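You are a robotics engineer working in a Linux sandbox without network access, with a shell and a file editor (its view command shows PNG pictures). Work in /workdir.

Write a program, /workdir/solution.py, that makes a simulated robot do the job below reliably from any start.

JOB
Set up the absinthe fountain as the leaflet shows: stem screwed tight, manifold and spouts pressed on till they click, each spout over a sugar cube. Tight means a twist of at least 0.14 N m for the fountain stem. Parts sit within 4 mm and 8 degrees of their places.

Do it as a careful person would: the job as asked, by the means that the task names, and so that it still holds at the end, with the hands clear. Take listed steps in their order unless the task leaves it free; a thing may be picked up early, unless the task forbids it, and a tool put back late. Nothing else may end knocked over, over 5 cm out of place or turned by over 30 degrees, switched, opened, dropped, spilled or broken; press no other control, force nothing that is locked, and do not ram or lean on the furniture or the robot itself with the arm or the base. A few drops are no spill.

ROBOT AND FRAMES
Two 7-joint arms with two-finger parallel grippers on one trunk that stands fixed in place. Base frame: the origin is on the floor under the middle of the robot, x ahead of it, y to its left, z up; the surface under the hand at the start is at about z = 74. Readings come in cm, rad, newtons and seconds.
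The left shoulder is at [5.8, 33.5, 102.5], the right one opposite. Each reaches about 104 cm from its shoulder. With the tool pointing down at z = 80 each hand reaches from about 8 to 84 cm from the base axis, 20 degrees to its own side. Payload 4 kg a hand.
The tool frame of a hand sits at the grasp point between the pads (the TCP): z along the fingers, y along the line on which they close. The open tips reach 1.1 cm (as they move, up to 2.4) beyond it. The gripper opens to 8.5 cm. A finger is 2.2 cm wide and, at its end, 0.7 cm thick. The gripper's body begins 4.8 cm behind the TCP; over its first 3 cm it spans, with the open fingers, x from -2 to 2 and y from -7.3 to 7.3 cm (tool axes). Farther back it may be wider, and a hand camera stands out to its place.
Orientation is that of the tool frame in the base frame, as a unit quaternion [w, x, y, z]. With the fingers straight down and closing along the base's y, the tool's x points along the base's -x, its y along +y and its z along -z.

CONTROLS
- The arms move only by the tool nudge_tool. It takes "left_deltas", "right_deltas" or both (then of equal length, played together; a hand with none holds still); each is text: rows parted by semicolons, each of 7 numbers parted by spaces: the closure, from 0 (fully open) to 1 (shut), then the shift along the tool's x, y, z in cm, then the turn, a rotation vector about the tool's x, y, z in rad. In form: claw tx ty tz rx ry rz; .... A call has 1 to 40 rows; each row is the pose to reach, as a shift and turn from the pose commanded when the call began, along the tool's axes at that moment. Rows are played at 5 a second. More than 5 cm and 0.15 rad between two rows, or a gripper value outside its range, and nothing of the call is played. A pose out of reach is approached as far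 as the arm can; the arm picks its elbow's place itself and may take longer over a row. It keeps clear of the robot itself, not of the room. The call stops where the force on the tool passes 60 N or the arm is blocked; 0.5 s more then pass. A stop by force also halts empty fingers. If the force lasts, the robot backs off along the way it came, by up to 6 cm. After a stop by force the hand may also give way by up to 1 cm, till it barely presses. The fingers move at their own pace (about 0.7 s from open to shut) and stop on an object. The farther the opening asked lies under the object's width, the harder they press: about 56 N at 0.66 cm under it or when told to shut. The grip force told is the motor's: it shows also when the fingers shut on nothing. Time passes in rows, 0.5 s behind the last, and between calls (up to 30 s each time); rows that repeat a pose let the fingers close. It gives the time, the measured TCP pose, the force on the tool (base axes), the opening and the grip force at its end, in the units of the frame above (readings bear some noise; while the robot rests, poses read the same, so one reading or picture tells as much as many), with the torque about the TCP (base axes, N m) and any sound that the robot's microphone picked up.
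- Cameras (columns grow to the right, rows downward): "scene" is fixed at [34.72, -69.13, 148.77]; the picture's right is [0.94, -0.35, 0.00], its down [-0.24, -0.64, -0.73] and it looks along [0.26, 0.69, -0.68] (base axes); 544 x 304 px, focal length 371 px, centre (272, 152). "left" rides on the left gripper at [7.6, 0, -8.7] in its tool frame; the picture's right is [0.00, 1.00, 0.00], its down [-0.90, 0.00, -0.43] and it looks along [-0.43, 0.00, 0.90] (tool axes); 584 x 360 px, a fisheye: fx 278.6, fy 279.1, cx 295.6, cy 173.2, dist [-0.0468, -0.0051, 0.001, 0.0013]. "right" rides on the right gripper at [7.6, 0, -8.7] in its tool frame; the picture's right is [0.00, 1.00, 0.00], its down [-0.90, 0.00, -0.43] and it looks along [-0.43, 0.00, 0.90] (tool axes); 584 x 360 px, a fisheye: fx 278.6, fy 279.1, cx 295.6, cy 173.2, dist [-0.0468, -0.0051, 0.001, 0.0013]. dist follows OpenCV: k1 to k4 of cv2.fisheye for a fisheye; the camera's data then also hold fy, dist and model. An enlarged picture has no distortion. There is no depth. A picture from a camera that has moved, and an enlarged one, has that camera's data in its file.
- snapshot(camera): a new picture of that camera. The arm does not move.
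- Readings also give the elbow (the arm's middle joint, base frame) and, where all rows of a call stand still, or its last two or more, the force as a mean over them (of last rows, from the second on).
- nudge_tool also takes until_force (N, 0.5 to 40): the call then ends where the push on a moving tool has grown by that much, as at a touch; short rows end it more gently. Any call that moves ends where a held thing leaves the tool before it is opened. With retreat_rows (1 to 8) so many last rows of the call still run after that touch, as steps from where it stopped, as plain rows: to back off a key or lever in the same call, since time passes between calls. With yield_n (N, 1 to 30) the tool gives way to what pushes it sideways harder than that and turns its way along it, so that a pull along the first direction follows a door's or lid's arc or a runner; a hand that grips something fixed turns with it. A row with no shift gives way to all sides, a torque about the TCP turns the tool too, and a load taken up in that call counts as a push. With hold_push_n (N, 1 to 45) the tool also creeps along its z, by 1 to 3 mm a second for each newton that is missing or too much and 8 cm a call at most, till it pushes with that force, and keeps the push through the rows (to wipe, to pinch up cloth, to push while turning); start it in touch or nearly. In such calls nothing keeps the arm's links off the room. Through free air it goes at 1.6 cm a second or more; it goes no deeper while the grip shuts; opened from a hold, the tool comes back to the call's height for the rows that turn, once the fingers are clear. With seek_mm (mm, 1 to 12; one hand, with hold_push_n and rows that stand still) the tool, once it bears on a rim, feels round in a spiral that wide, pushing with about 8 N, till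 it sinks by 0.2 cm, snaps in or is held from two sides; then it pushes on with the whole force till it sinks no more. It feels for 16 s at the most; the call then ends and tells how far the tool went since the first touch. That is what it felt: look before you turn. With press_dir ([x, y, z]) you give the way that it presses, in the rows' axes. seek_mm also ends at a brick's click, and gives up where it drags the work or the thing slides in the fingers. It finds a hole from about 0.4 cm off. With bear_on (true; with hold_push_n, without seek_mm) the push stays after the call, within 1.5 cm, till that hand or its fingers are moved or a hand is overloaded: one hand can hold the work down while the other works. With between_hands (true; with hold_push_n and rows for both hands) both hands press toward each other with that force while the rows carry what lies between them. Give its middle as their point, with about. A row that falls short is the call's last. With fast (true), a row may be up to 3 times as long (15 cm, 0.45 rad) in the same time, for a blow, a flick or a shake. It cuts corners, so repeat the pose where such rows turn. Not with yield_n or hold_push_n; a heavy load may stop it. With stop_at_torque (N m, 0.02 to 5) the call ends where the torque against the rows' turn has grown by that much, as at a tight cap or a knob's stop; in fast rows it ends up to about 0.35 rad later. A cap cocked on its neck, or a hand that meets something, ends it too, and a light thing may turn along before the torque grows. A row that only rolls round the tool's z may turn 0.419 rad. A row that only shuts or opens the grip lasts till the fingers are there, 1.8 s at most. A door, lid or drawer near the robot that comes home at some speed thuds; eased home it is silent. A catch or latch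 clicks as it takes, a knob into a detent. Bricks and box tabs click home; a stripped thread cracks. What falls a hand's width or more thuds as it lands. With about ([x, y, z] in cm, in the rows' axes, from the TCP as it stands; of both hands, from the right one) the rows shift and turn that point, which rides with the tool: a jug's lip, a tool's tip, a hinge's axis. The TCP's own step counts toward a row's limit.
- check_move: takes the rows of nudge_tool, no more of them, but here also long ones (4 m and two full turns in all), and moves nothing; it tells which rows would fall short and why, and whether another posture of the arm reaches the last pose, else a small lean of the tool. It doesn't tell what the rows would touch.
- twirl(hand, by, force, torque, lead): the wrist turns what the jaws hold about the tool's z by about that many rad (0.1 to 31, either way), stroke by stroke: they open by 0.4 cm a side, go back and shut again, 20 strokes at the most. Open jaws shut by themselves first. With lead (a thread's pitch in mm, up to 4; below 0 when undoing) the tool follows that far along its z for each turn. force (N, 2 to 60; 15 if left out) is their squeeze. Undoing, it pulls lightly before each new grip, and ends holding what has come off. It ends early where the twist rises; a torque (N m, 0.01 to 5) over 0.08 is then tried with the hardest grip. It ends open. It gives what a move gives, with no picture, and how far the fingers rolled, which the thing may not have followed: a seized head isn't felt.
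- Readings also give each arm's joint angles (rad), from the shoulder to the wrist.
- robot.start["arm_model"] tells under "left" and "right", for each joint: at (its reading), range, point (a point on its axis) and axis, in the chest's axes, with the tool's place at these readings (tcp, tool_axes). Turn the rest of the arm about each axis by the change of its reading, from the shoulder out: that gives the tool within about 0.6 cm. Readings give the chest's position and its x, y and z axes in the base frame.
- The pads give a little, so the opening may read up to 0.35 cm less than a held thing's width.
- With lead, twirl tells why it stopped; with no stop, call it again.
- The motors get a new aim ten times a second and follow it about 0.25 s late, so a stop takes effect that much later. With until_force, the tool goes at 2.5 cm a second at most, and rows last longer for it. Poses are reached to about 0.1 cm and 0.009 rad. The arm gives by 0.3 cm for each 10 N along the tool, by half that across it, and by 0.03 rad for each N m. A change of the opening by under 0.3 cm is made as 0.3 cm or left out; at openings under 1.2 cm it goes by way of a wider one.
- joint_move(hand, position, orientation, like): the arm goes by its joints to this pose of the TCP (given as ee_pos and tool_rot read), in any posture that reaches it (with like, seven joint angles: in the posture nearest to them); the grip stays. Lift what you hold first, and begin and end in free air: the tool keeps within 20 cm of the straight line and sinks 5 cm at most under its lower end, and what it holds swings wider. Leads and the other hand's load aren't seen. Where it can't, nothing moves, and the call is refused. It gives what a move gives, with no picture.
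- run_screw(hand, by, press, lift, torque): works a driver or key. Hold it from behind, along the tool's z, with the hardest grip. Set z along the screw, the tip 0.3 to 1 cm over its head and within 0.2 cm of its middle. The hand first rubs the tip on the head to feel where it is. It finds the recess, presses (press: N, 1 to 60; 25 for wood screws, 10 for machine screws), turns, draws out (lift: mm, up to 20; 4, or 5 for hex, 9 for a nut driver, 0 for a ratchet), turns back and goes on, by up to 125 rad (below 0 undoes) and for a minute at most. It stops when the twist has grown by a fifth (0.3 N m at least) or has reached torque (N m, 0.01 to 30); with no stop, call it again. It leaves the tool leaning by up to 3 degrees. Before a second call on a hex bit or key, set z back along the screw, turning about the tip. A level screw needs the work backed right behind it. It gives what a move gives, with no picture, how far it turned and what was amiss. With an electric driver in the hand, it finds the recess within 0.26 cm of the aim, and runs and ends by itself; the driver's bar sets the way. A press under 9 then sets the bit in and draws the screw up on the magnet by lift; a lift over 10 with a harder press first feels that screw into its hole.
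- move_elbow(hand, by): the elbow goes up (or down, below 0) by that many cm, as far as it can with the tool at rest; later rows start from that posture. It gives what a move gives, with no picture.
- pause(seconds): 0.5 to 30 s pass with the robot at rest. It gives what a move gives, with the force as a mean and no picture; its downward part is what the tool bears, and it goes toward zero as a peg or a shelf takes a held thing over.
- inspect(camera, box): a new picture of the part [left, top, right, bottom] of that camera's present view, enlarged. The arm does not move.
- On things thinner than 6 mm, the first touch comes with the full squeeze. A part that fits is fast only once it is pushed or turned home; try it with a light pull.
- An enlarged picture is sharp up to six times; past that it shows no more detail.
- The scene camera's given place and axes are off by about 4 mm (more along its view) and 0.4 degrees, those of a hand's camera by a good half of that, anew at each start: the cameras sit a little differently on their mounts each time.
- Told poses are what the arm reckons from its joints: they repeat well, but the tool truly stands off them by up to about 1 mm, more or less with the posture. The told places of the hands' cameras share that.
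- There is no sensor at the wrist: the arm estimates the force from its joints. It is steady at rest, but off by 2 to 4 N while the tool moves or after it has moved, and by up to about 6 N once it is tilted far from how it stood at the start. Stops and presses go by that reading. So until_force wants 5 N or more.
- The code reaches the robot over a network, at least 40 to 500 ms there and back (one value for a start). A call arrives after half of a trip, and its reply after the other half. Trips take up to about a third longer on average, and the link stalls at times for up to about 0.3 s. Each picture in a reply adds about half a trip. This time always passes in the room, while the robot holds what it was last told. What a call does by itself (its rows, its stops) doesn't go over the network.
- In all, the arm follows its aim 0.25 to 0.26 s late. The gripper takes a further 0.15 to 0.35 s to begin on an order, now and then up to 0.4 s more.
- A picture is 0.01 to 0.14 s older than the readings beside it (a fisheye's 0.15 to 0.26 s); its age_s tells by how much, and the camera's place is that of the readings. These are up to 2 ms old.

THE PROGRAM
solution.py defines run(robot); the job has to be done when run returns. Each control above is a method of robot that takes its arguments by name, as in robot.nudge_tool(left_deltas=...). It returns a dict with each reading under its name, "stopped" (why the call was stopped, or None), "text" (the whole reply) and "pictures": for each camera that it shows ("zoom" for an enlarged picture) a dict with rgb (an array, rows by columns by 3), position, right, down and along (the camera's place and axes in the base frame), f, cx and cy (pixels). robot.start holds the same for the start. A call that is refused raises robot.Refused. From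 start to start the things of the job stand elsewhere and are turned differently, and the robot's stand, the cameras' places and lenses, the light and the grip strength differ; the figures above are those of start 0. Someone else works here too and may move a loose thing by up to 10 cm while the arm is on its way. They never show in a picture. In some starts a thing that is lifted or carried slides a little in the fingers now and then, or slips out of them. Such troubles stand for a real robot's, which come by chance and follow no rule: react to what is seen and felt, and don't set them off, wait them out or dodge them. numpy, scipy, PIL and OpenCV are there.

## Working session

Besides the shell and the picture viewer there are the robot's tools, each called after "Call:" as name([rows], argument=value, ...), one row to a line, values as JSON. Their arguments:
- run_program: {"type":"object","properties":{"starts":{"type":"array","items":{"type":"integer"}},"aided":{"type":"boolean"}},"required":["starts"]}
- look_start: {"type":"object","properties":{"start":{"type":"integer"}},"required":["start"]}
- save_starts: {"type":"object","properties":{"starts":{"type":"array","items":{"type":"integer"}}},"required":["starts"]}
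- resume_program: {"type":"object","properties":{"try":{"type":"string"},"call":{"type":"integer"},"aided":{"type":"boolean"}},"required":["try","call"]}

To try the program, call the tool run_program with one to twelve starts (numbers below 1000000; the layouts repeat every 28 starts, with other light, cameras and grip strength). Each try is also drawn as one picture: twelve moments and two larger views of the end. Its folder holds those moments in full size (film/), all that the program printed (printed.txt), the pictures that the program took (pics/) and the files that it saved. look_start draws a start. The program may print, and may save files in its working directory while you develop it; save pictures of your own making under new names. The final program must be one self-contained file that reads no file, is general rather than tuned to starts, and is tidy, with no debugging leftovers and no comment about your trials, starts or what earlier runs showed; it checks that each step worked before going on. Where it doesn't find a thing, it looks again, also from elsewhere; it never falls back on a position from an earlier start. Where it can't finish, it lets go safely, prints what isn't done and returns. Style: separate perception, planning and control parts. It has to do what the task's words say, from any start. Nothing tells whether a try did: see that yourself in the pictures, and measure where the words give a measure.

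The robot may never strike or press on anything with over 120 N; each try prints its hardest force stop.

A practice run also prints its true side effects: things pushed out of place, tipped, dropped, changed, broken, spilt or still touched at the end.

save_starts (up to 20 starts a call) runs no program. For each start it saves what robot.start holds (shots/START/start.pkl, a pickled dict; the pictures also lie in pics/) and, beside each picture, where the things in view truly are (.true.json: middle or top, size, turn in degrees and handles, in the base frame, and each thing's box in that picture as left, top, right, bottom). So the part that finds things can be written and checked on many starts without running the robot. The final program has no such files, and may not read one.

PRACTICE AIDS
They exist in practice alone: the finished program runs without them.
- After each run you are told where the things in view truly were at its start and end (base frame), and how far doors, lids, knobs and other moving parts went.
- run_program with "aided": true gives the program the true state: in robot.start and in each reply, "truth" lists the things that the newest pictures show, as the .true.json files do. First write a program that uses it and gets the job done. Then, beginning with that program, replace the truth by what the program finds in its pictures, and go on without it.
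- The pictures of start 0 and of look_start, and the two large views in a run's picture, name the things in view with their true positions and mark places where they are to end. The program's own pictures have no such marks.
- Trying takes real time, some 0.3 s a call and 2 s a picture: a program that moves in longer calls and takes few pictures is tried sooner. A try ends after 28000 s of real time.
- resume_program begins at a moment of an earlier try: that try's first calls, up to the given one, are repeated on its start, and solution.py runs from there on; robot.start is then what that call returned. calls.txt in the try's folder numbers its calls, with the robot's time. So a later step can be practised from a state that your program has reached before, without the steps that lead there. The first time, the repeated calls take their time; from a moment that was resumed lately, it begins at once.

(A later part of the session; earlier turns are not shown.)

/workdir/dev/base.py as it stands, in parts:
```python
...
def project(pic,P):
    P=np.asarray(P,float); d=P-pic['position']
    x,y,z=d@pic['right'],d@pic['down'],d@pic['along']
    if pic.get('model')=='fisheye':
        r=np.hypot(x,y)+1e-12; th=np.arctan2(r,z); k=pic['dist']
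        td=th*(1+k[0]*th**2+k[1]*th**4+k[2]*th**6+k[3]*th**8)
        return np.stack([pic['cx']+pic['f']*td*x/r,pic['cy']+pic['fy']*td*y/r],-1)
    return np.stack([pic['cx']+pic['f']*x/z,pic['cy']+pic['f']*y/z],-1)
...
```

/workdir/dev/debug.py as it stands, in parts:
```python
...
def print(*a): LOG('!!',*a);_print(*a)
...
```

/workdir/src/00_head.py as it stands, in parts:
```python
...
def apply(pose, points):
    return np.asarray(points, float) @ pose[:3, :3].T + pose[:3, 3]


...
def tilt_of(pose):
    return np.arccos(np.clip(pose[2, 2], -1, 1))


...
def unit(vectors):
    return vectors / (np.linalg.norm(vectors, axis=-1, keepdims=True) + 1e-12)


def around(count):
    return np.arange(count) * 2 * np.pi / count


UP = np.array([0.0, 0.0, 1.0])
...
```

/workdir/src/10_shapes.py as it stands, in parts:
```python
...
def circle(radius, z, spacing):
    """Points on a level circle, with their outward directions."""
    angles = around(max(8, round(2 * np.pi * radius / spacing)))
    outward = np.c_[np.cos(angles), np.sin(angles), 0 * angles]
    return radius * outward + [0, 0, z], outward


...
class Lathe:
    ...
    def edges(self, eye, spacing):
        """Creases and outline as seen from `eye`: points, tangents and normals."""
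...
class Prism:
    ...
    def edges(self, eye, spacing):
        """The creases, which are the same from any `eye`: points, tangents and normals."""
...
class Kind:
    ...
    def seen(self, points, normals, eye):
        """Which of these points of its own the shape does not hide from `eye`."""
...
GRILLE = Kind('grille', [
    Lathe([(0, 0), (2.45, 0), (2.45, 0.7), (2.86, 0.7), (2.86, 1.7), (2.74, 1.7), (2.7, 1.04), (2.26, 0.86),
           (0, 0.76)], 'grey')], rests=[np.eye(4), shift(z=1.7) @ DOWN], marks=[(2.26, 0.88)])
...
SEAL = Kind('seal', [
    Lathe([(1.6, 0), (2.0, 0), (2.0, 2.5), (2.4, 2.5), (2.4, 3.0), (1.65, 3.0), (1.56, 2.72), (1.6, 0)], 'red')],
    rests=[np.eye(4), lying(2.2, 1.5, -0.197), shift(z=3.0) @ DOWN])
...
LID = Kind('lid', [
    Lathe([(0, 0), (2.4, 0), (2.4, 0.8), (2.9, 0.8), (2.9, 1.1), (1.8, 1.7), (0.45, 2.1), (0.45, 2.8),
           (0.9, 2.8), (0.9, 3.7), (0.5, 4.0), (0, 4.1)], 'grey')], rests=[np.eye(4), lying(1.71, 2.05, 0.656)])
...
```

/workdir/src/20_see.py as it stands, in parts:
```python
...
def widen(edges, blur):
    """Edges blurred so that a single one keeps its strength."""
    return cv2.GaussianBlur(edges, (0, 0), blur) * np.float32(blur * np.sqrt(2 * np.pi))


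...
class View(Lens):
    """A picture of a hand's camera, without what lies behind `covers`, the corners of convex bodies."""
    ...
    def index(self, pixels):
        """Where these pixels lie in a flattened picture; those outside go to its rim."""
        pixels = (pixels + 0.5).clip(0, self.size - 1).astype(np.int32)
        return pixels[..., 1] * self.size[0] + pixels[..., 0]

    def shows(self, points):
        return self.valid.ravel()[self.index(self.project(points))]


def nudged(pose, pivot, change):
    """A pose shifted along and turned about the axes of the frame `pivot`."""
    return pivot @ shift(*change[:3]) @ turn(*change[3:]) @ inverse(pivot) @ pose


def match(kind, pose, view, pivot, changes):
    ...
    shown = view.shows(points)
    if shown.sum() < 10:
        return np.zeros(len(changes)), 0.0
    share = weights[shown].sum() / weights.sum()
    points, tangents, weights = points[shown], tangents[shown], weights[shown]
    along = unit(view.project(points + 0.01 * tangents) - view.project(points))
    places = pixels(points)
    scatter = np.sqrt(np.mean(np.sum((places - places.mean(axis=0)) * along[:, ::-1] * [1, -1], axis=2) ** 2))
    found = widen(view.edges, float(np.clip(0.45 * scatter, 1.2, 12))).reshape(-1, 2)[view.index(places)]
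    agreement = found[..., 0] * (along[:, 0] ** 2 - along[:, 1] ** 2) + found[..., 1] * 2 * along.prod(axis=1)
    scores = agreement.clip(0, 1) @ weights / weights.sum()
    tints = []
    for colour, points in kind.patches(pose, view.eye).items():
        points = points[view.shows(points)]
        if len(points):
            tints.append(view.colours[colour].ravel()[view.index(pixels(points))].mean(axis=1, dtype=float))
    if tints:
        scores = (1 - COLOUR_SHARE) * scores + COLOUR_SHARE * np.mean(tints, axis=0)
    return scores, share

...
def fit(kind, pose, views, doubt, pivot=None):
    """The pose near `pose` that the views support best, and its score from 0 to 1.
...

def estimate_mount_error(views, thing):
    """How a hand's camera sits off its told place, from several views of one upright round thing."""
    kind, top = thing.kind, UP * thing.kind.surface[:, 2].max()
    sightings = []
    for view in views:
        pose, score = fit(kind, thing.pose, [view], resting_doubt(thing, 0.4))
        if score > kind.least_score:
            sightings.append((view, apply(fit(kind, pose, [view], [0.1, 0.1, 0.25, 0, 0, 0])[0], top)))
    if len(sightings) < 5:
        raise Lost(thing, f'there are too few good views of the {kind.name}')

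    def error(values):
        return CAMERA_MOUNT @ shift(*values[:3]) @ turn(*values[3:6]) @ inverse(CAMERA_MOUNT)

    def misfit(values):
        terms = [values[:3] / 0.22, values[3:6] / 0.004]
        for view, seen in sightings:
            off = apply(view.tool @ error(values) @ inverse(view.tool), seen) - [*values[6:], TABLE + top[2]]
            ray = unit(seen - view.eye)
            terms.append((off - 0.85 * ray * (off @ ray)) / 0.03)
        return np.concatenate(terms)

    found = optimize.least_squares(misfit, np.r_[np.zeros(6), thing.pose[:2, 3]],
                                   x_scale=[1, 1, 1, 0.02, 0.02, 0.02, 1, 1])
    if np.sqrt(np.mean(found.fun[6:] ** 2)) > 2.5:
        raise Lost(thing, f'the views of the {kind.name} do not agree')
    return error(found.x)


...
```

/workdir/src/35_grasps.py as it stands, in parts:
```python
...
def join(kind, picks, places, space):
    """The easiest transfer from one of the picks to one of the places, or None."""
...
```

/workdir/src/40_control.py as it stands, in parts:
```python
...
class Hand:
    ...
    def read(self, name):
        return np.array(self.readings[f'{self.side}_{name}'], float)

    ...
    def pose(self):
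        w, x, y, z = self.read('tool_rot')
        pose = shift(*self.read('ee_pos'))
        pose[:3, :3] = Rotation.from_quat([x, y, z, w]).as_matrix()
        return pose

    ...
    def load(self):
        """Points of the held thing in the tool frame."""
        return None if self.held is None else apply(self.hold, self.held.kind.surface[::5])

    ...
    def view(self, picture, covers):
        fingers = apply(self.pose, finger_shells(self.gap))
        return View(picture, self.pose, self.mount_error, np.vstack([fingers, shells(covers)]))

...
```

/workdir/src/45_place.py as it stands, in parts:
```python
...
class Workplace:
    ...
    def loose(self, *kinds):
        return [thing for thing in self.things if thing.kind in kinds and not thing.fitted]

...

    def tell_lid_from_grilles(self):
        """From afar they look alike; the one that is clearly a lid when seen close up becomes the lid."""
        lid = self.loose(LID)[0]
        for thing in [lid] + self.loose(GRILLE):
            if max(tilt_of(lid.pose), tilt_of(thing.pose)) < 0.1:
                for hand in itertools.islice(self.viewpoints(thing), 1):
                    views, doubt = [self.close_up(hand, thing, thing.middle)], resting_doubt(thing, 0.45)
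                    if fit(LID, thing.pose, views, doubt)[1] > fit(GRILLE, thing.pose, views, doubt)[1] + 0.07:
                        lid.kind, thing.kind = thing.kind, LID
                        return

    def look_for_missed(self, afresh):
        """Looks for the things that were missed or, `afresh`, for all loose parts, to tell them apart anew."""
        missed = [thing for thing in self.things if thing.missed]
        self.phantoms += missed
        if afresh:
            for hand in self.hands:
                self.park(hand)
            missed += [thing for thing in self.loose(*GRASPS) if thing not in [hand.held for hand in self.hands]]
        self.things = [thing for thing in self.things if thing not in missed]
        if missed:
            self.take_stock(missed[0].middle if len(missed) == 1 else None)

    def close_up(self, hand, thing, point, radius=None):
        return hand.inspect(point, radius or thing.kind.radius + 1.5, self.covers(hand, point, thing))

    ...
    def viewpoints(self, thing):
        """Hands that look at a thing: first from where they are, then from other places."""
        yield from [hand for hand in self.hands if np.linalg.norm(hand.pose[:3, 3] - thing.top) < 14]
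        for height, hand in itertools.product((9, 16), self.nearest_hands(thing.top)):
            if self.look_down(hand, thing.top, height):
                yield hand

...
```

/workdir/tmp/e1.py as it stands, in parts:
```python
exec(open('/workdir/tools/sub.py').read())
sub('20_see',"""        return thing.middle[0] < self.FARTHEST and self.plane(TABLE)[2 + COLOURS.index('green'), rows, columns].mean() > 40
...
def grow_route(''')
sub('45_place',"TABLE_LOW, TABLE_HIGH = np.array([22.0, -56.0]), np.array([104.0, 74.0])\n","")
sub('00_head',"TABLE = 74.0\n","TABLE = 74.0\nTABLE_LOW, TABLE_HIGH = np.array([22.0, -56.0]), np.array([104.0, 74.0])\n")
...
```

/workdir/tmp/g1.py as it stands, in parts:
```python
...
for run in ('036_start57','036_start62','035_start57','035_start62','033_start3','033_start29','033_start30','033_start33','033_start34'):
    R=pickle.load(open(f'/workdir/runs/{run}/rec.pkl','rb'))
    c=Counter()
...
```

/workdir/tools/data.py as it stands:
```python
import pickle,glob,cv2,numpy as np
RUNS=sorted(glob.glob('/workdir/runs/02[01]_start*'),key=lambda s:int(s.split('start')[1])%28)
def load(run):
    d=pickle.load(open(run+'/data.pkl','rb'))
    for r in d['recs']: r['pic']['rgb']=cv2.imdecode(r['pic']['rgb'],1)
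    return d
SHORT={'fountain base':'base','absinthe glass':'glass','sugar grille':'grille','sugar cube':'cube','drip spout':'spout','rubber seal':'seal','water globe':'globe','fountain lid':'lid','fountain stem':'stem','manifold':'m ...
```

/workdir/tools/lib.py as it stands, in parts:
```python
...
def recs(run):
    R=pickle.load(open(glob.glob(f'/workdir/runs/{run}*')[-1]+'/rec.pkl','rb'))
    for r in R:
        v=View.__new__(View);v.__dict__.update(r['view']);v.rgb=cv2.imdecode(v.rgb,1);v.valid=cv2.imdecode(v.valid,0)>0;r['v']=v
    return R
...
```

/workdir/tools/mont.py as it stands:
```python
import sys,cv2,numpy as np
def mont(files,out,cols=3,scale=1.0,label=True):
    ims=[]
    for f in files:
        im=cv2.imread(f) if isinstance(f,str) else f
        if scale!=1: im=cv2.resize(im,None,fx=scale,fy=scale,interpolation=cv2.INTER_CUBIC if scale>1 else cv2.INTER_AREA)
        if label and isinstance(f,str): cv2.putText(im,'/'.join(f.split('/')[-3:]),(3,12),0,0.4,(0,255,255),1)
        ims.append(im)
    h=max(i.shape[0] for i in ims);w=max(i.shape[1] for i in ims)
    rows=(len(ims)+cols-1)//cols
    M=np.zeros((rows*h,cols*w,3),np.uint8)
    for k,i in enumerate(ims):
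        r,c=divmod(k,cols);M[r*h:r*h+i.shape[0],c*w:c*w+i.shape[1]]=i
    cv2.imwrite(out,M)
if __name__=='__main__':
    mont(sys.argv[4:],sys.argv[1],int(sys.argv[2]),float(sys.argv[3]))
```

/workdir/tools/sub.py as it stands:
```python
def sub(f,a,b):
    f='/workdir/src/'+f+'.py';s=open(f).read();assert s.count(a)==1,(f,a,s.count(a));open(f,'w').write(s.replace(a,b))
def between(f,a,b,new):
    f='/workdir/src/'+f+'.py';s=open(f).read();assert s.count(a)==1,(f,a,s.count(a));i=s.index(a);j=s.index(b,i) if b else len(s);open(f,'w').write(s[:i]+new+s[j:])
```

```bash
cd /workdir; python3 tools/cl.py 041_start89 spout 60 . | cut -c1-190 | head -90; ls runs/041_start89 | grep -v '^v0' 
```

```text
== plan spout 57.7 6.5 74.8 R1.2 w2.53 tilt 0 meet L3.3 w1.4 tilt 0 final 71.1 18.4 89.5
274 sight_/ spou .67(.42) mv .20 .04 .00 .2 t9.0 |d .05 .16 .05 t90 z73.9
277 pick/betw spou .62(.54) mv -.04 .02 .00 .0 t9.0 |d .01 .18 .05 t90 z73.9
279 pick/betw spou .63(.56) mv .04 -.02 .00 .3 t9.0 |d .05 .26 .05 t90 z73.9
285 hand_o/held spou .64(.50 .59/.64) mv .20 .11 .04 .3 t.5 |d .13 .23 -.01 t0 z88.5
290 hand_o/offe spou .61(.25 .61/.63) mv -.07 -.27 .00 .0 t.1 |d .07 -.01 .02 t0 z88.4
296 hand_o/held spou .72(.57 .67/.72) mv -.05 -.00 .02 1.7 t1.7 |d .02 -.01 .03 t0 z88.4
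301 sight_/ mani .72(.60) mv .04 .02 .00 2.5 t.0 |d .02 .02 .05 t0 z86.8
303 insert/held spou .66(.39 .58/.66) mv -.17 -.07 -.44 6.8 t5.4 |d -.07 -.00 .05 t6 z93.2
305 l uf6 p 71.04 18.59 92.68 F -1.8 -0.1 3.7 g1.37/34.2 
306 l uf6 p 71.06 18.57 92.66 F -1.2 0.5 0.1 g1.37/33.7 UNTIL
308 l  p 71.07 18.59 92.64 F -3.3 1.0 9.8 g1.37/34.1 
309 l  p 71.06 18.60 92.63 F -2.6 1.0 14.5 g1.37/34.2 
310 l  p 71.07 18.62 92.61 F -4.5 1.4 19.1 g1.37/34.8 
311 l  p 71.07 18.63 92.60 F -6.5 1.9 24.0 g1.37/34.4 
312 l  p 71.03 18.63 92.50 F -6.2 1.1 26.7 g1.37/34.2 heard: snap
316 look_o/ngs spou .74(.51 .74/.76/.76) mv -.05 -.04 .00 .9 t.0 |d -.02 -.04 -.01 t0 z88.1
== plan spout 78.5 -14.5 74.8 R1.8 w7.49 tilt 15 > R2.0 w7.49 tilt 15 relay 36.9 0.5 74.8
320 sight_/ spou .66(.34) mv -.18 -.13 .00 .4 t9.0 |d .16 .19 .05 t90 z73.9
323 pick/betw spou .65(.64) mv -.01 .01 .00 .4 t9.0 |d .15 .19 .05 t90 z73.9
325 pick/betw spou .64(.51) mv .01 .06 .00 .4 t9.0 |d .16 .15 .05 t90 z74.0
328 put_do/held spou .69(.48 .69/.68) mv .12 -.03 -.01 .3 t9.0 |d .05 .18 .00 t90 z8.0
330 r uf6 p 39.90 0.38 75.91 F -0.9 -0.9 4.2 g7.45/43.2 
== plan spout 39.9 -0.0 74.8 R0.1 w2.53 tilt 0 meet L4.1 w1.4 tilt 10 final 70.4 11.6 89.5
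335 sight_/ spou .64(.48) mv .05 -.03 .00 .5 t9.0 |d .05 .17 .05 t90 z73.9
338 pick/betw spou .61(.56) mv -.03 .03 .00 .0 t9.0 |d .02 .20 .05 t90 z73.9
340 pick/betw spou .62(.44) mv -.02 .09 .00 .4 t9.0 |d .11 .19 .05 t90 z74.0
344 hand_o/held spou .63(.47 .52/.63) mv .09 .23 .06 3.2 t.7 |d .04 .18 .01 t1 z94.5
348 hand_o/offe spou .78(.27 .78/.78) mv -.07 -.26 -.00 .0 t.1 |d -.01 .01 -.00 t1 z94.5
354 hand_o/held spou .73(.70 .73/.74) mv .02 -.01 -.00 .3 t.1 |d -.00 -.04 .07 t1 z94.5
#356 l joint_move TROUBLE the spout slipped out of the left hand
356 l  p 56.92 5.67 101.94 F -0.5 -0.7 -0.3 g0.45/0.2 heard: thud | stopped (left hand): the held thing left the tool; the c
!! Setback: the spout slipped out of the left hand.
== found 1 of 1 [('spout', '62.7 5.5 74.8', 90)]
373 look_o/ngs gril .67(.46) mv -.06 -.07 .00 .0 t.0 |d -.02 .01 .05 t0 z83.3
373 look_o/ngs cube .76(.52 .76) mv .01 .12 .00 2.2 t.0 |d -.01 -.08 .05 t0 z84.0
== plan spout 62.7 5.5 74.8 R4.2 w7.49 tilt 15 > R2.2 w7.49 tilt 15 relay 36.9 0.5 74.8
#379    sight_loose/<genexpr> spout s=0.66 (was 0.36 0.53/0.66) moved -0.15 0.29 0.32 13.6deg c=62.51 5.85 75.05 tilt=93.8 yaw=122.7 | TRUE d=0.01 0.1
!! Setback: the spout lies otherwise than it seemed.
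382 look_o/ngs gril .69(.45) mv .11 .20 .00 .0 t.0 |d .09 .21 .05 t0 z83.3
382 look_o/ngs cube .79(.49 .79) mv .02 .14 .00 1.4 t.0 |d .10 .15 .05 t0 z84.0
!! Setback: no hand gets at the spout.
== found 4 of 4 [('seal', '64.1 -30.2 75.5', 0), ('spout', '62.6 5.5 74.8', 90), ('globe', '75.1 -32.1 79.4', 0), ('lid', '39.7 -14.1 76.0', 0)]
421 look_o/ngs gril .69(.40) mv -.10 -.22 .00 .0 t.0 |d -.02 -.01 .05 t0 z83.3
421 look_o/ngs cube .77(.52 .77) mv .01 .12 .00 2.1 t.0 |d -.00 -.09 .05 t0 z84.0
== plan spout 62.6 5.5 74.8 R3.9 w7.49 tilt 15 > R2.2 w7.49 tilt 15 relay 36.9 0.5 74.8
#427    sight_loose/<genexpr> spout s=0.67 (was 0.34 0.55/0.67) moved -0.06 0.34 0.35 14.1deg c=62.48 5.87 75.08 tilt=94.1 yaw=122.7 | TRUE d=-0.02 0.
!! Setback: the spout lies otherwise than it seemed.
430 look_o/ngs gril .69(.44) mv .06 .23 .00 .0 t.0 |d .05 .22 .05 t0 z83.3
430 look_o/ngs cube .81(.51 .81) mv .02 .14 .00 1.2 t.0 |d .07 .16 .05 t0 z84.0
!! Setback: no hand gets at the spout.
== found 1 of 1 [('spout', '62.6 5.4 74.8', 90)]
447 look_o/ngs gril .67(.40) mv -.06 -.23 .00 .0 t.0 |d -.01 -.01 .05 t0 z83.3
447 look_o/ngs cube .76(.51 .76) mv .02 .12 .00 2.0 t.0 |d .00 -.08 .05 t0 z84.0
== plan spout 62.6 5.4 74.8 R3.9 w7.49 tilt 15 > R2.2 w7.49 tilt 15 relay 36.9 0.5 74.8
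#453    sight_loose/<genexpr> spout s=0.67 (was 0.29 0.54/0.67) moved -0.01 0.37 0.41 14.3deg c=62.51 5.86 75.14 tilt=94.0 yaw=122.7 | TRUE d=0.01 0.1
!! Setback: the spout lies otherwise than it seemed.
456 look_o/ngs gril .67(.43) mv .10 .22 .00 .0 t.0 |d .09 .22 .05 t0 z83.3
456 look_o/ngs cube .78(.49 .78) mv .01 .15 .00 .7 t.0 |d .10 .16 .05 t0 z84.0
!! Setback: no hand gets at the spout.
== found 4 of 4 [('seal', '64.2 -30.2 75.5', 0), ('spout', '65.1 3.1 76.0', 90), ('globe', '75.0 -32.1 79.4', 0), ('lid', '39.8 -14.2 76.0', 0)]
489 look_o/ngs gril .67(.41) mv -.12 -.20 .00 .0 t.0 |d -.03 .02 .05 t0 z83.3
489 look_o/ngs cube .76(.51 .76) mv .02 .12 .00 1.7 t.0 |d -.01 -.06 .05 t0 z84.0
== plan spout 65.1 3.1 76.0 R3.3 w7.49 tilt 30 > R3.0 w7.49 tilt 30 relay 36.9 -0.5 74.8
#495    sight_loose/<genexpr> spout s=0.21 (was 0.23 0.21/0.26) moved -0.33 0.35 0.00 1.2deg c=64.67 3.56 75.95 tilt=90.0 yaw=133.3 | TRUE d=2.17 -2.1
!! Setback: the spout is not where it was.
== found 1 of 1 [('spout', '67.4 -14.2 74.8', 90)]
512 look_o/ngs gril .68(.65) mv .00 -.01 .00 .0 t.0 |d -.03 .01 .05 t0 z83.3
512 look_o/ngs cube .77(.52 .77) mv .02 .12 .00 1.8 t.0 |d -.01 -.07 .05 t0 z84.0
!! Setback: no hand gets at the spout.
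== found 0 of 1 []
== found 0 of 1 []
== found 0 of 1 []
== found 0 of 1 []
595 look_o/ngs gril .68(.67) mv .01 .00 .00 .0 t.0 |d -.02 .01 .05 t0 z83.3
595 look_o/ngs cube .75(.52 .75) mv .02 .12 .00 1.5 t.0 |d -.00 -.07 .05 t0 z84.0
== found 1 of 1 [('spout', '62.7 5.5 74.8', 90)]
!! Setback: a spout had to be looked for again.
!! Not done: a spout is not in its place.
!! Not done: a seal is not in its place.
!! Not done: a globe is not in its place.
!! Not done: a lid is not in its place.
== real 2206 calls 629
calls.txt
film
film.png
log.txt
pics
printed.txt
rec.pkl
solution.py
```

```bash
cd /workdir; cat tools/v.sh; tools/v.sh 041_start89 0.8 3 379 427 453; cp tmp/m.png tmp/m1.png; tools/v.sh 041_start92 0.7 4 425 434 443 448 463 494 498 506
```

```text
#!/bin/bash
# v.sh RUN scale cols n1 n2 ...
R=$(ls -d /workdir/runs/$1|tail -1); S=$2; C=$3; shift 3; python3 - "$R" $S $C "$@" <<'P'
import sys;sys.path[:0]=['/workdir/tools']
from mont import *
mont([f'{sys.argv[1]}/v{int(n):04d}.jpg' for n in sys.argv[4:]],'/workdir/tmp/m.png',int(sys.argv[3]),float(sys.argv[2]),False)
P
```

View /workdir/tmp/m1.png

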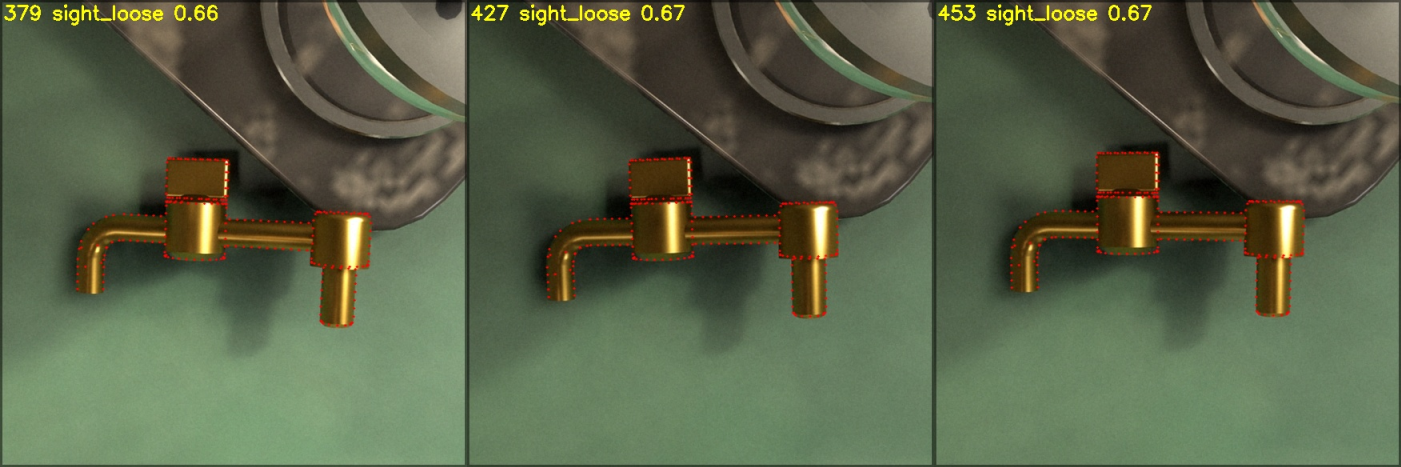

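View /workdir/tmp/m.png

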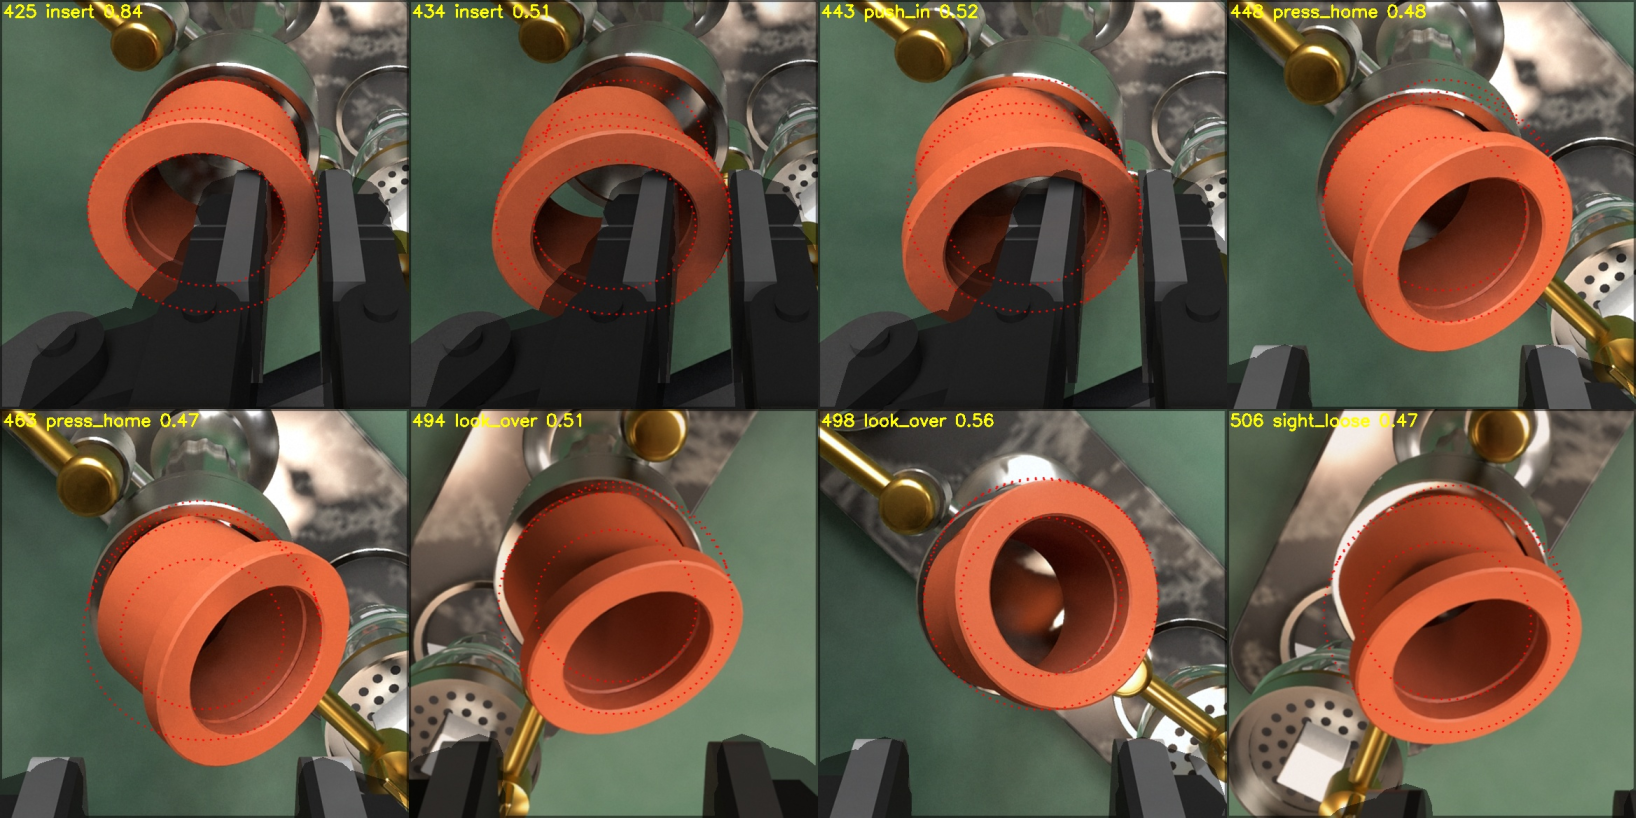

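```bash
cd /workdir; grep -n "tell_lid\|== found" runs/041_start86/log.txt | head -12 | cut -c1-260; tools/v.sh 041_start86 0.8 2 34 37; cat tmp/lg.py
```

```text
21:== found 1 of 1 [('leaflet', '90.4 14.8 87.2', 0)]
22:== found 1 of 1 [('base', '47.1 18.4 75.3', 0)]
23:== found 1 of 1 [('block', '71.8 -7.3 75.0', 0)]
24:== found 13 of 13 [('seal', '50.0 -17.7 75.5', 0), ('spout', '39.4 -7.1 74.8', 90), ('spout', '79.0 0.8 74.8', 90), ('globe', '69.2 -30.8 79.4', 0), ('glass', '61.1 63.0 78.3', 0), ('glass', '43.1 36.6 78.3', 0), ('stem', '70.3 9.8 75.6', 92), ('manifold', 
26:#34    take_stock/tell_lid_from_grilles lid s=0.57 (was 0.40) moved -0.16 0.02 0.00 0.0deg c=46.06 -30.62 76.05 tilt=0.0 yaw=0.0 | TRUE d=-0.04 0.18 0.05 tilt=0 yaw=-6.0 z=[74.0, 78.1]
27:#34    take_stock/tell_lid_from_grilles grille s=0.51 (was 0.39) moved -0.10 0.02 0.00 0.0deg c=46.11 -30.62 74.85 tilt=0.0 yaw=0.0 | TRUE d=-29.79 -53.82 0.05 tilt=0 yaw=-31.0 z=[74.0, 75.7]
30:#37    take_stock/tell_lid_from_grilles lid s=0.66 (was 0.43) moved -0.00 -0.20 0.00 0.0deg c=55.49 38.45 76.05 tilt=0.0 yaw=0.0 | TRUE d=9.39 69.25 0.05 tilt=0 yaw=-6.0 z=[74.0, 78.1]
31:#37    take_stock/tell_lid_from_grilles grille s=0.52 (was 0.39) moved 0.20 -0.22 0.00 0.0deg c=55.69 38.43 74.85 tilt=0.0 yaw=0.0 | TRUE d=0.19 -0.07 0.05 tilt=0 yaw=51.0 z=[74.0, 75.7]
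343:== found 6 of 6 [('seal', '49.9 -17.8 75.5', 0), ('spout', '39.7 -7.3 74.8', 90), ('spout', '79.2 0.7 74.8', 90), ('globe', '69.1 -30.7 79.4', 0), ('manifold', '57.6 -2.5 76.5', 0), ('lid', '55.9 38.6 76.0', 0)]
467:== found 6 of 6 [('seal', '49.9 -17.8 75.5', 0), ('spout', '39.2 -7.2 74.8', 90), ('spout', '78.8 0.8 74.8', 90), ('globe', '69.2 -30.6 79.4', 0), ('manifold', '57.1 -2.4 76.5', 0), ('lid', '55.9 38.6 76.0', 0)]
exec(open('/workdir/tools/lib.py').read())
for run in sys.argv[1:]:
    o=[]
    for r in recs(run):
        if r['kind'] in('grille','lid') and 'sight_loose' in r['who'] and r['truth']:
            P=r['P'];S=[]
            for k in(GRILLE,LID):
                t=Thing(k,shift(*P[:2,3],TABLE));S.append(fit(k,t.pose,[r['v']],resting_doubt(t,.45))[1])
            o.append(f"{r['kind'][0]} {S[0]:.2f}/{S[1]:.2f}")
    print(run,' | '.join(o))
```

View /workdir/tmp/m.png

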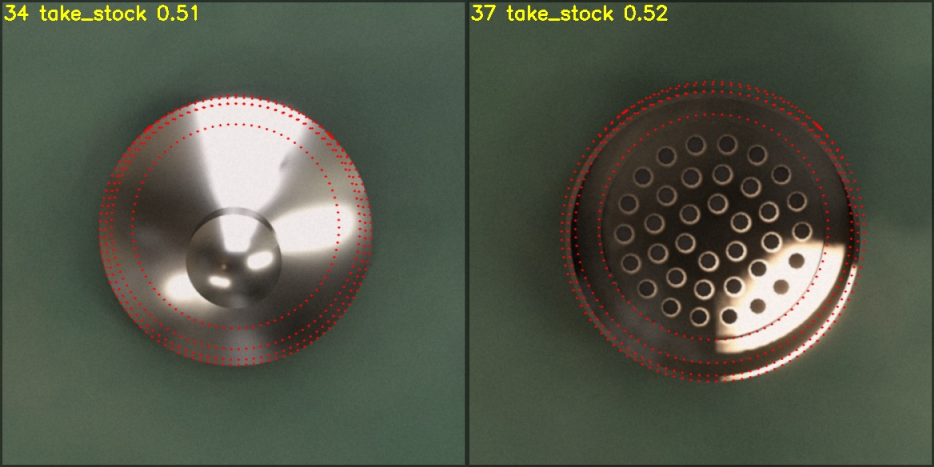

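```bash
cd /workdir; cat > tmp/holes.py <<'E'
exec(open('/workdir/tools/lib.py').read())
import os
def holes(view,pose):
    pts=np.vstack([circle(r,0.8,0.05)[0] for r in np.arange(0.2,2.0,0.05)])
    idx=view.index(view.project(apply(pose,pts)))
    e=view.edges.reshape(-1,2)[idx];ok=view.valid.ravel()[idx]
    return np.hypot(*e[ok].T).mean()
runs=sorted(d for d in os.listdir('/workdir/runs') if d[:3] in('033','037','039','040','041') and os.path.exists(f'/workdir/runs/{d}/rec.pkl'))
for run in runs:
    R=pickle.load(open(f'/workdir/runs/{run}/rec.pkl','rb'));o=[];seen=set()
    for r in R:
        if r['kind'] in('grille','lid') and ('sight_loose' in r['who'] or 'tell' in r['who'][0]) and r['truth'] and r['n'] not in seen:
            P=r['P'];d=min(np.linalg.norm(P[:2,3]-t['centre'][:2]) for t in r['truth'])
            if d>1 or tilt_of(P)>0.1: continue
            seen.add(r['n'])
            v=View.__new__(View);v.__dict__.update(r['view']);v.rgb=cv2.imdecode(v.rgb,1);v.valid=cv2.imdecode(v.valid,0)>0
            o.append(f"{r['kind'][0]}{'*' if 'tell' in r['who'][0] else ''}{holes(v,P)*1000:.0f}")
    print(run,' '.join(sorted(o)))
E
python3 tmp/holes.py
```

```text
033_start29 
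033_start3 
033_start30 
033_start33 
033_start34 
033_start36 
037_start36 g70 g78 l58
037_start37 g84 g84 l56
037_start38 g85 g86 l56
037_start39 g63 g67 l55
037_start40 g57 g64 l60
037_start41 g115 g89 l53
039_start56 g105 g124 l62
039_start57 g67 g72 g80 l49 l60
039_start58 g114 g116 g99 l52
039_start59 g111 g93 l54
039_start60 g100 g54 g64
039_start61 g70 g83 l55
039_start62 g128 g128 l60
039_start63 g106 g88 l60
040_start64 g78 g84 l*57 l64
040_start65 g100 g92 g95 l*64 l58
040_start66 g84 g85 l*51 l56
040_start67 g71 g79 l*61 l63
040_start68 g70 g75 l*62 l59
040_start69 g115 g97 l*59
040_start84 g110 g113 l*60 l55
040_start85 g73 g76 l*62 l60
041_start69 g118 g90 l*60 l61
041_start86 g*116 g107 l*49
041_start87 g107 g121 l*58 l63
041_start88 g65 g66 l*64 l68
041_start89 g100 g89 l*60
041_start90 g121 g125 l*53 l46
041_start91 g93 g97 l*66 l47
041_start92 g63 g77 l*55
```

```bash
cd /workdir; cat > tmp/holes.py <<'E'
exec(open('/workdir/tools/lib.py').read())
import os
def holes(view,pose,R=0.185):
    rim,outward=circle(R,0,0.05)
    grid=np.mgrid[-2.1:2.1:0.04,-2.1:2.1:0.04,0.8:0.9].T[0]
    points=apply(pose,grid[:,:,None]+rim)
    across=unit(view.project(points+0.01*outward@pose[:3,:3].T)-view.project(points))
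    found=widen(view.edges,1.5).reshape(-1,2)[view.index(view.project(points))]
    ag=-(found[...,0]*(across[...,0]**2-across[...,1]**2)+found[...,1]*2*across.prod(axis=-1))
    s=ag.clip(0,1).mean(axis=-1)
    pk=np.sort(s[s==ndimage.maximum_filter(s,9)])[::-1]
    return pk[:20].mean()
if not os.path.exists('tmp/holes.pkl'):
    runs=sorted(d for d in os.listdir('/workdir/runs') if d[:3] in('037','039','040','041') and os.path.exists(f'/workdir/runs/{d}/rec.pkl'))
    A=[]
    for run in runs:
        R=pickle.load(open(f'/workdir/runs/{run}/rec.pkl','rb'));seen=set()
        for r in R:
            if r['kind'] in('grille','lid') and ('sight_loose' in r['who'] or 'tell' in r['who'][0]) and r['truth'] and r['n'] not in seen:
                P=r['P'];d=min(np.linalg.norm(P[:2,3]-t['centre'][:2]) for t in r['truth'])
                if d>1 or tilt_of(P)>0.1: continue
                seen.add(r['n']);A.append((run,r))
    pickle.dump(A,open('tmp/holes.pkl','wb'))
A=pickle.load(open('tmp/holes.pkl','rb'));out={}
for run,r in A:
    v=View.__new__(View);v.__dict__.update(r['view']);v.rgb=cv2.imdecode(v.rgb,1);v.valid=cv2.imdecode(v.valid,0)>0
    for R in (0.16,0.185,0.21): out.setdefault((R,r['kind']),[]).append(round(100*holes(v,r['P'],R)))
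for k,x in sorted(out.items()): print(k,sorted(x)[:8],sorted(x)[-8:])
E
time python3 tmp/holes.py
```

```text
(0.16, 'grille') [88, 89, 89, 90, 90, 90, 91, 91] [96, 96, 96, 96, 96, 96, 97, 97]
(0.16, 'lid') [32, 32, 32, 33, 33, 33, 33, 33] [37, 37, 37, 37, 37, 38, 38, 40]
(0.185, 'grille') [52, 54, 54, 57, 58, 59, 59, 60] [93, 93, 94, 94, 95, 95, 95, 96]
(0.185, 'lid') [30, 31, 32, 32, 32, 32, 32, 32] [36, 36, 37, 37, 37, 38, 38, 39]
(0.21, 'grille') [32, 34, 34, 35, 35, 36, 36, 36] [91, 91, 91, 92, 93, 94, 95, 96]
(0.21, 'lid') [30, 30, 30, 31, 31, 31, 32, 32] [35, 35, 35, 35, 35, 35, 36, 37]
real	0m18.970s
user	0m18.864s
sys	0m0.452s
```

```bash
cd /workdir; cat tools/sub.py; cp -r src tmp/src_041; python3 - <<'E'
exec(open('/workdir/tools/sub.py').read())
sub('20_see','''def estimate_mount_error(views, thing):''','''def shows_holes(view, pose):
    """Whether a view shows the many small round holes of a grille that stands at about `pose`."""
    rim, outward = circle(0.16, 0.8, 0.05)
    points = apply(pose, np.mgrid[-2.1:2.1:0.04, -2.1:2.1:0.04, 0:1].T[0, :, :, None] + rim)
    along = unit(view.project(points + 0.01 * np.cross(UP, outward) @ pose[:3, :3].T) - view.project(points))
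    scores = view.agreement(view.project(points), along, 1.5).mean(axis=2)
    return np.sum((scores == ndimage.maximum_filter(scores, 9)) & (scores > 0.6)) > 8


def estimate_mount_error(views, thing):''')
sub('20_see','''    def shows(self, points):
        return self.valid.ravel()[self.index(self.project(points))]
''','''    def shows(self, points):
        return self.valid.ravel()[self.index(self.project(points))]

    def agreement(self, pixels, along, blur):
        """How clearly, from 0 to 1, edges run through these pixels in the directions `along`."""
        cosine, sine = np.moveaxis(widen(self.edges, blur).reshape(-1, 2)[self.index(pixels)], -1, 0)
        return np.clip(cosine * (along[..., 0] ** 2 - along[..., 1] ** 2) + sine * 2 * along.prod(axis=-1), 0, 1)
''')
between('20_see',"    found = widen(view.edges, float(np.clip(0.45","    tints = []",'''    scores = view.agreement(places, along, float(np.clip(0.45 * scatter, 1.2, 12))) @ weights / weights.sum()
''')
between('45_place',"    def tell_lid_from_grilles(self):","    def look_for_missed",'''    def tell_lid_from_grilles(self):
        """From afar they look alike; the first that shows no holes when seen close up is the lid."""
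        lid = self.loose(LID)[0]
        for thing in [lid] + self.loose(GRILLE):
            if max(tilt_of(lid.pose), tilt_of(thing.pose)) < 0.1:
                for hand in itertools.islice(self.viewpoints(thing), 1):
                    if not shows_holes(self.close_up(hand, thing, thing.middle), thing.pose):
                        lid.kind, thing.kind = thing.kind, LID
                        return

''')
E
sed -n '/^def match/,/^def judge/p' src/20_see.py | tail -18
cat > tmp/holes2.py <<'E'
exec(open('/workdir/tools/lib.py').read())
from collections import Counter
C=Counter()
for run,r in pickle.load(open('tmp/holes.pkl','rb')):
    v=View.__new__(View);v.__dict__.update(r['view']);v.rgb=cv2.imdecode(v.rgb,1);v.valid=cv2.imdecode(v.valid,0)>0
    C[r['kind'],bool(shows_holes(v,r['pose']))]+=1
print(C)
E
python3 tmp/holes2.py
cat > tmp/tip.py <<'E'
exec(open('/workdir/tools/lib.py').read())
R=[r for r in recs('041_start92') if r['kind']=='seal' and r['n'] in(425,434,443,448,463,478,494,498,501,506)]
ims=[]
for r in R:
    v,pose=r['v'],r['pose'];t=r['truth'][0];piv=r['pivot'];o=f"{r['n']} true tilt {t['tilt']} old {r['s']:.2f}"
    def rep(P,s): return f" | {s:.2f} t{np.degrees(tilt_of(P)):.0f} d{apply(P,SEAL.middle)-t['centre']}"
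    t0=time.time()
    o+=rep(*fit(SEAL,pose,[v],[.3,.3,.3,.2,.2,0],piv))
    starts=[nudged(pose,piv,[0,0,0,.3*np.cos(a),.3*np.sin(a),0]) for a in around(6)]
    F=[fit(SEAL,s,[v],[.4,.4,.4,.15,.15,0],piv) for s in starts]
    P,s=max(F,key=lambda f:f[1]);o+=rep(P,s)+' '+' '.join(f'{f[1]:.2f}' for f in F)
    print(o,f'{time.time()-t0:.1f}s')
E
python3 tmp/tip.py
```

```text
def sub(f,a,b):
    f='/workdir/src/'+f+'.py';s=open(f).read();assert s.count(a)==1,(f,a,s.count(a));open(f,'w').write(s.replace(a,b))
def between(f,a,b,new):
    f='/workdir/src/'+f+'.py';s=open(f).read();assert s.count(a)==1,(f,a,s.count(a));i=s.index(a);j=s.index(b,i) if b else len(s);open(f,'w').write(s[:i]+new+s[j:])
        return np.zeros(len(changes)), 0.0
    share = weights[shown].sum() / weights.sum()
    points, tangents, weights = points[shown], tangents[shown], weights[shown]
    along = unit(view.project(points + 0.01 * tangents) - view.project(points))
    places = pixels(points)
    scatter = np.sqrt(np.mean(np.sum((places - places.mean(axis=0)) * along[:, ::-1] * [1, -1], axis=2) ** 2))
    scores = view.agreement(places, along, float(np.clip(0.45 * scatter, 1.2, 12))) @ weights / weights.sum()
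    tints = []
    for colour, points in kind.patches(pose, view.eye).items():
        points = points[view.shows(points)]
        if len(points):
            tints.append(view.colours[colour].ravel()[view.index(pixels(points))].mean(axis=1, dtype=float))
    if tints:
        scores = (1 - COLOUR_SHARE) * scores + COLOUR_SHARE * np.mean(tints, axis=0)
    return scores, share


def judge(kind, pose, views, pivot=np.eye(4), changes=np.zeros((1, 6))):
Counter({('grille', True): 64, ('lid', False): 42})
425 true tilt 1 old 0.84 | 0.84 t1 d[ 0.05 -0.02  0.02] | 0.84 t1 d[ 0.05 -0.01  0.02] 0.83 0.83 0.84 0.83 0.83 0.83 1.0s
434 true tilt 13 old 0.51 | 0.83 t13 d[0.02 0.05 0.02] | 0.83 t13 d[0.02 0.05 0.01] 0.83 0.81 0.81 0.70 0.79 0.83 1.0s
443 true tilt 21 old 0.52 | 0.77 t21 d[ 0.05  0.03 -0.04] | 0.77 t21 d[ 0.05  0.03 -0.04] 0.77 0.76 0.67 0.51 0.58 0.50 1.0s
448 true tilt 29 old 0.48 | 0.69 t29 d[-0.09  0.06 -0.18] | 0.82 t29 d[-0.01  0.03 -0.  ] 0.82 0.50 0.47 0.50 0.81 0.81 1.1s
463 true tilt 36 old 0.47 | 0.51 t15 d[ 0.05 -0.04 -0.21] | 0.82 t36 d[ 0.01 -0.   -0.08] 0.49 0.51 0.48 0.51 0.49 0.82 1.0s
478 true tilt 32 old 0.48 | 0.46 t5 d[ 0.08  0.19 -1.13] | 0.80 t32 d[-0.09  0.19 -0.01] 0.80 0.49 0.46 0.50 0.48 0.80 1.1s
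494 true tilt 31 old 0.51 | 0.51 t12 d[-0.02  0.14 -0.1 ] | 0.83 t31 d[-0.14  0.18  0.09] 0.83 0.51 0.51 0.51 0.49 0.83 1.0s
498 true tilt 31 old 0.56 | 0.59 t5 d[ 0.36 -0.41  0.25] | 0.87 t31 d[ 0.05  0.   -0.  ] 0.87 0.56 0.55 0.57 0.58 0.57 1.0s
501 true tilt 31 old 0.46 | 0.48 t14 d[0.26 0.25 0.41] | 0.84 t30 d[-0.13  0.18  0.07] 0.84 0.47 0.47 0.50 0.50 0.50 1.0s
506 true tilt 31 old 0.47 | 0.49 t13 d[0.05 0.14 0.12] | 0.84 t31 d[-0.11  0.17  0.09] 0.84 0.54 0.50 0.50 0.52 0.84 1.0s
```

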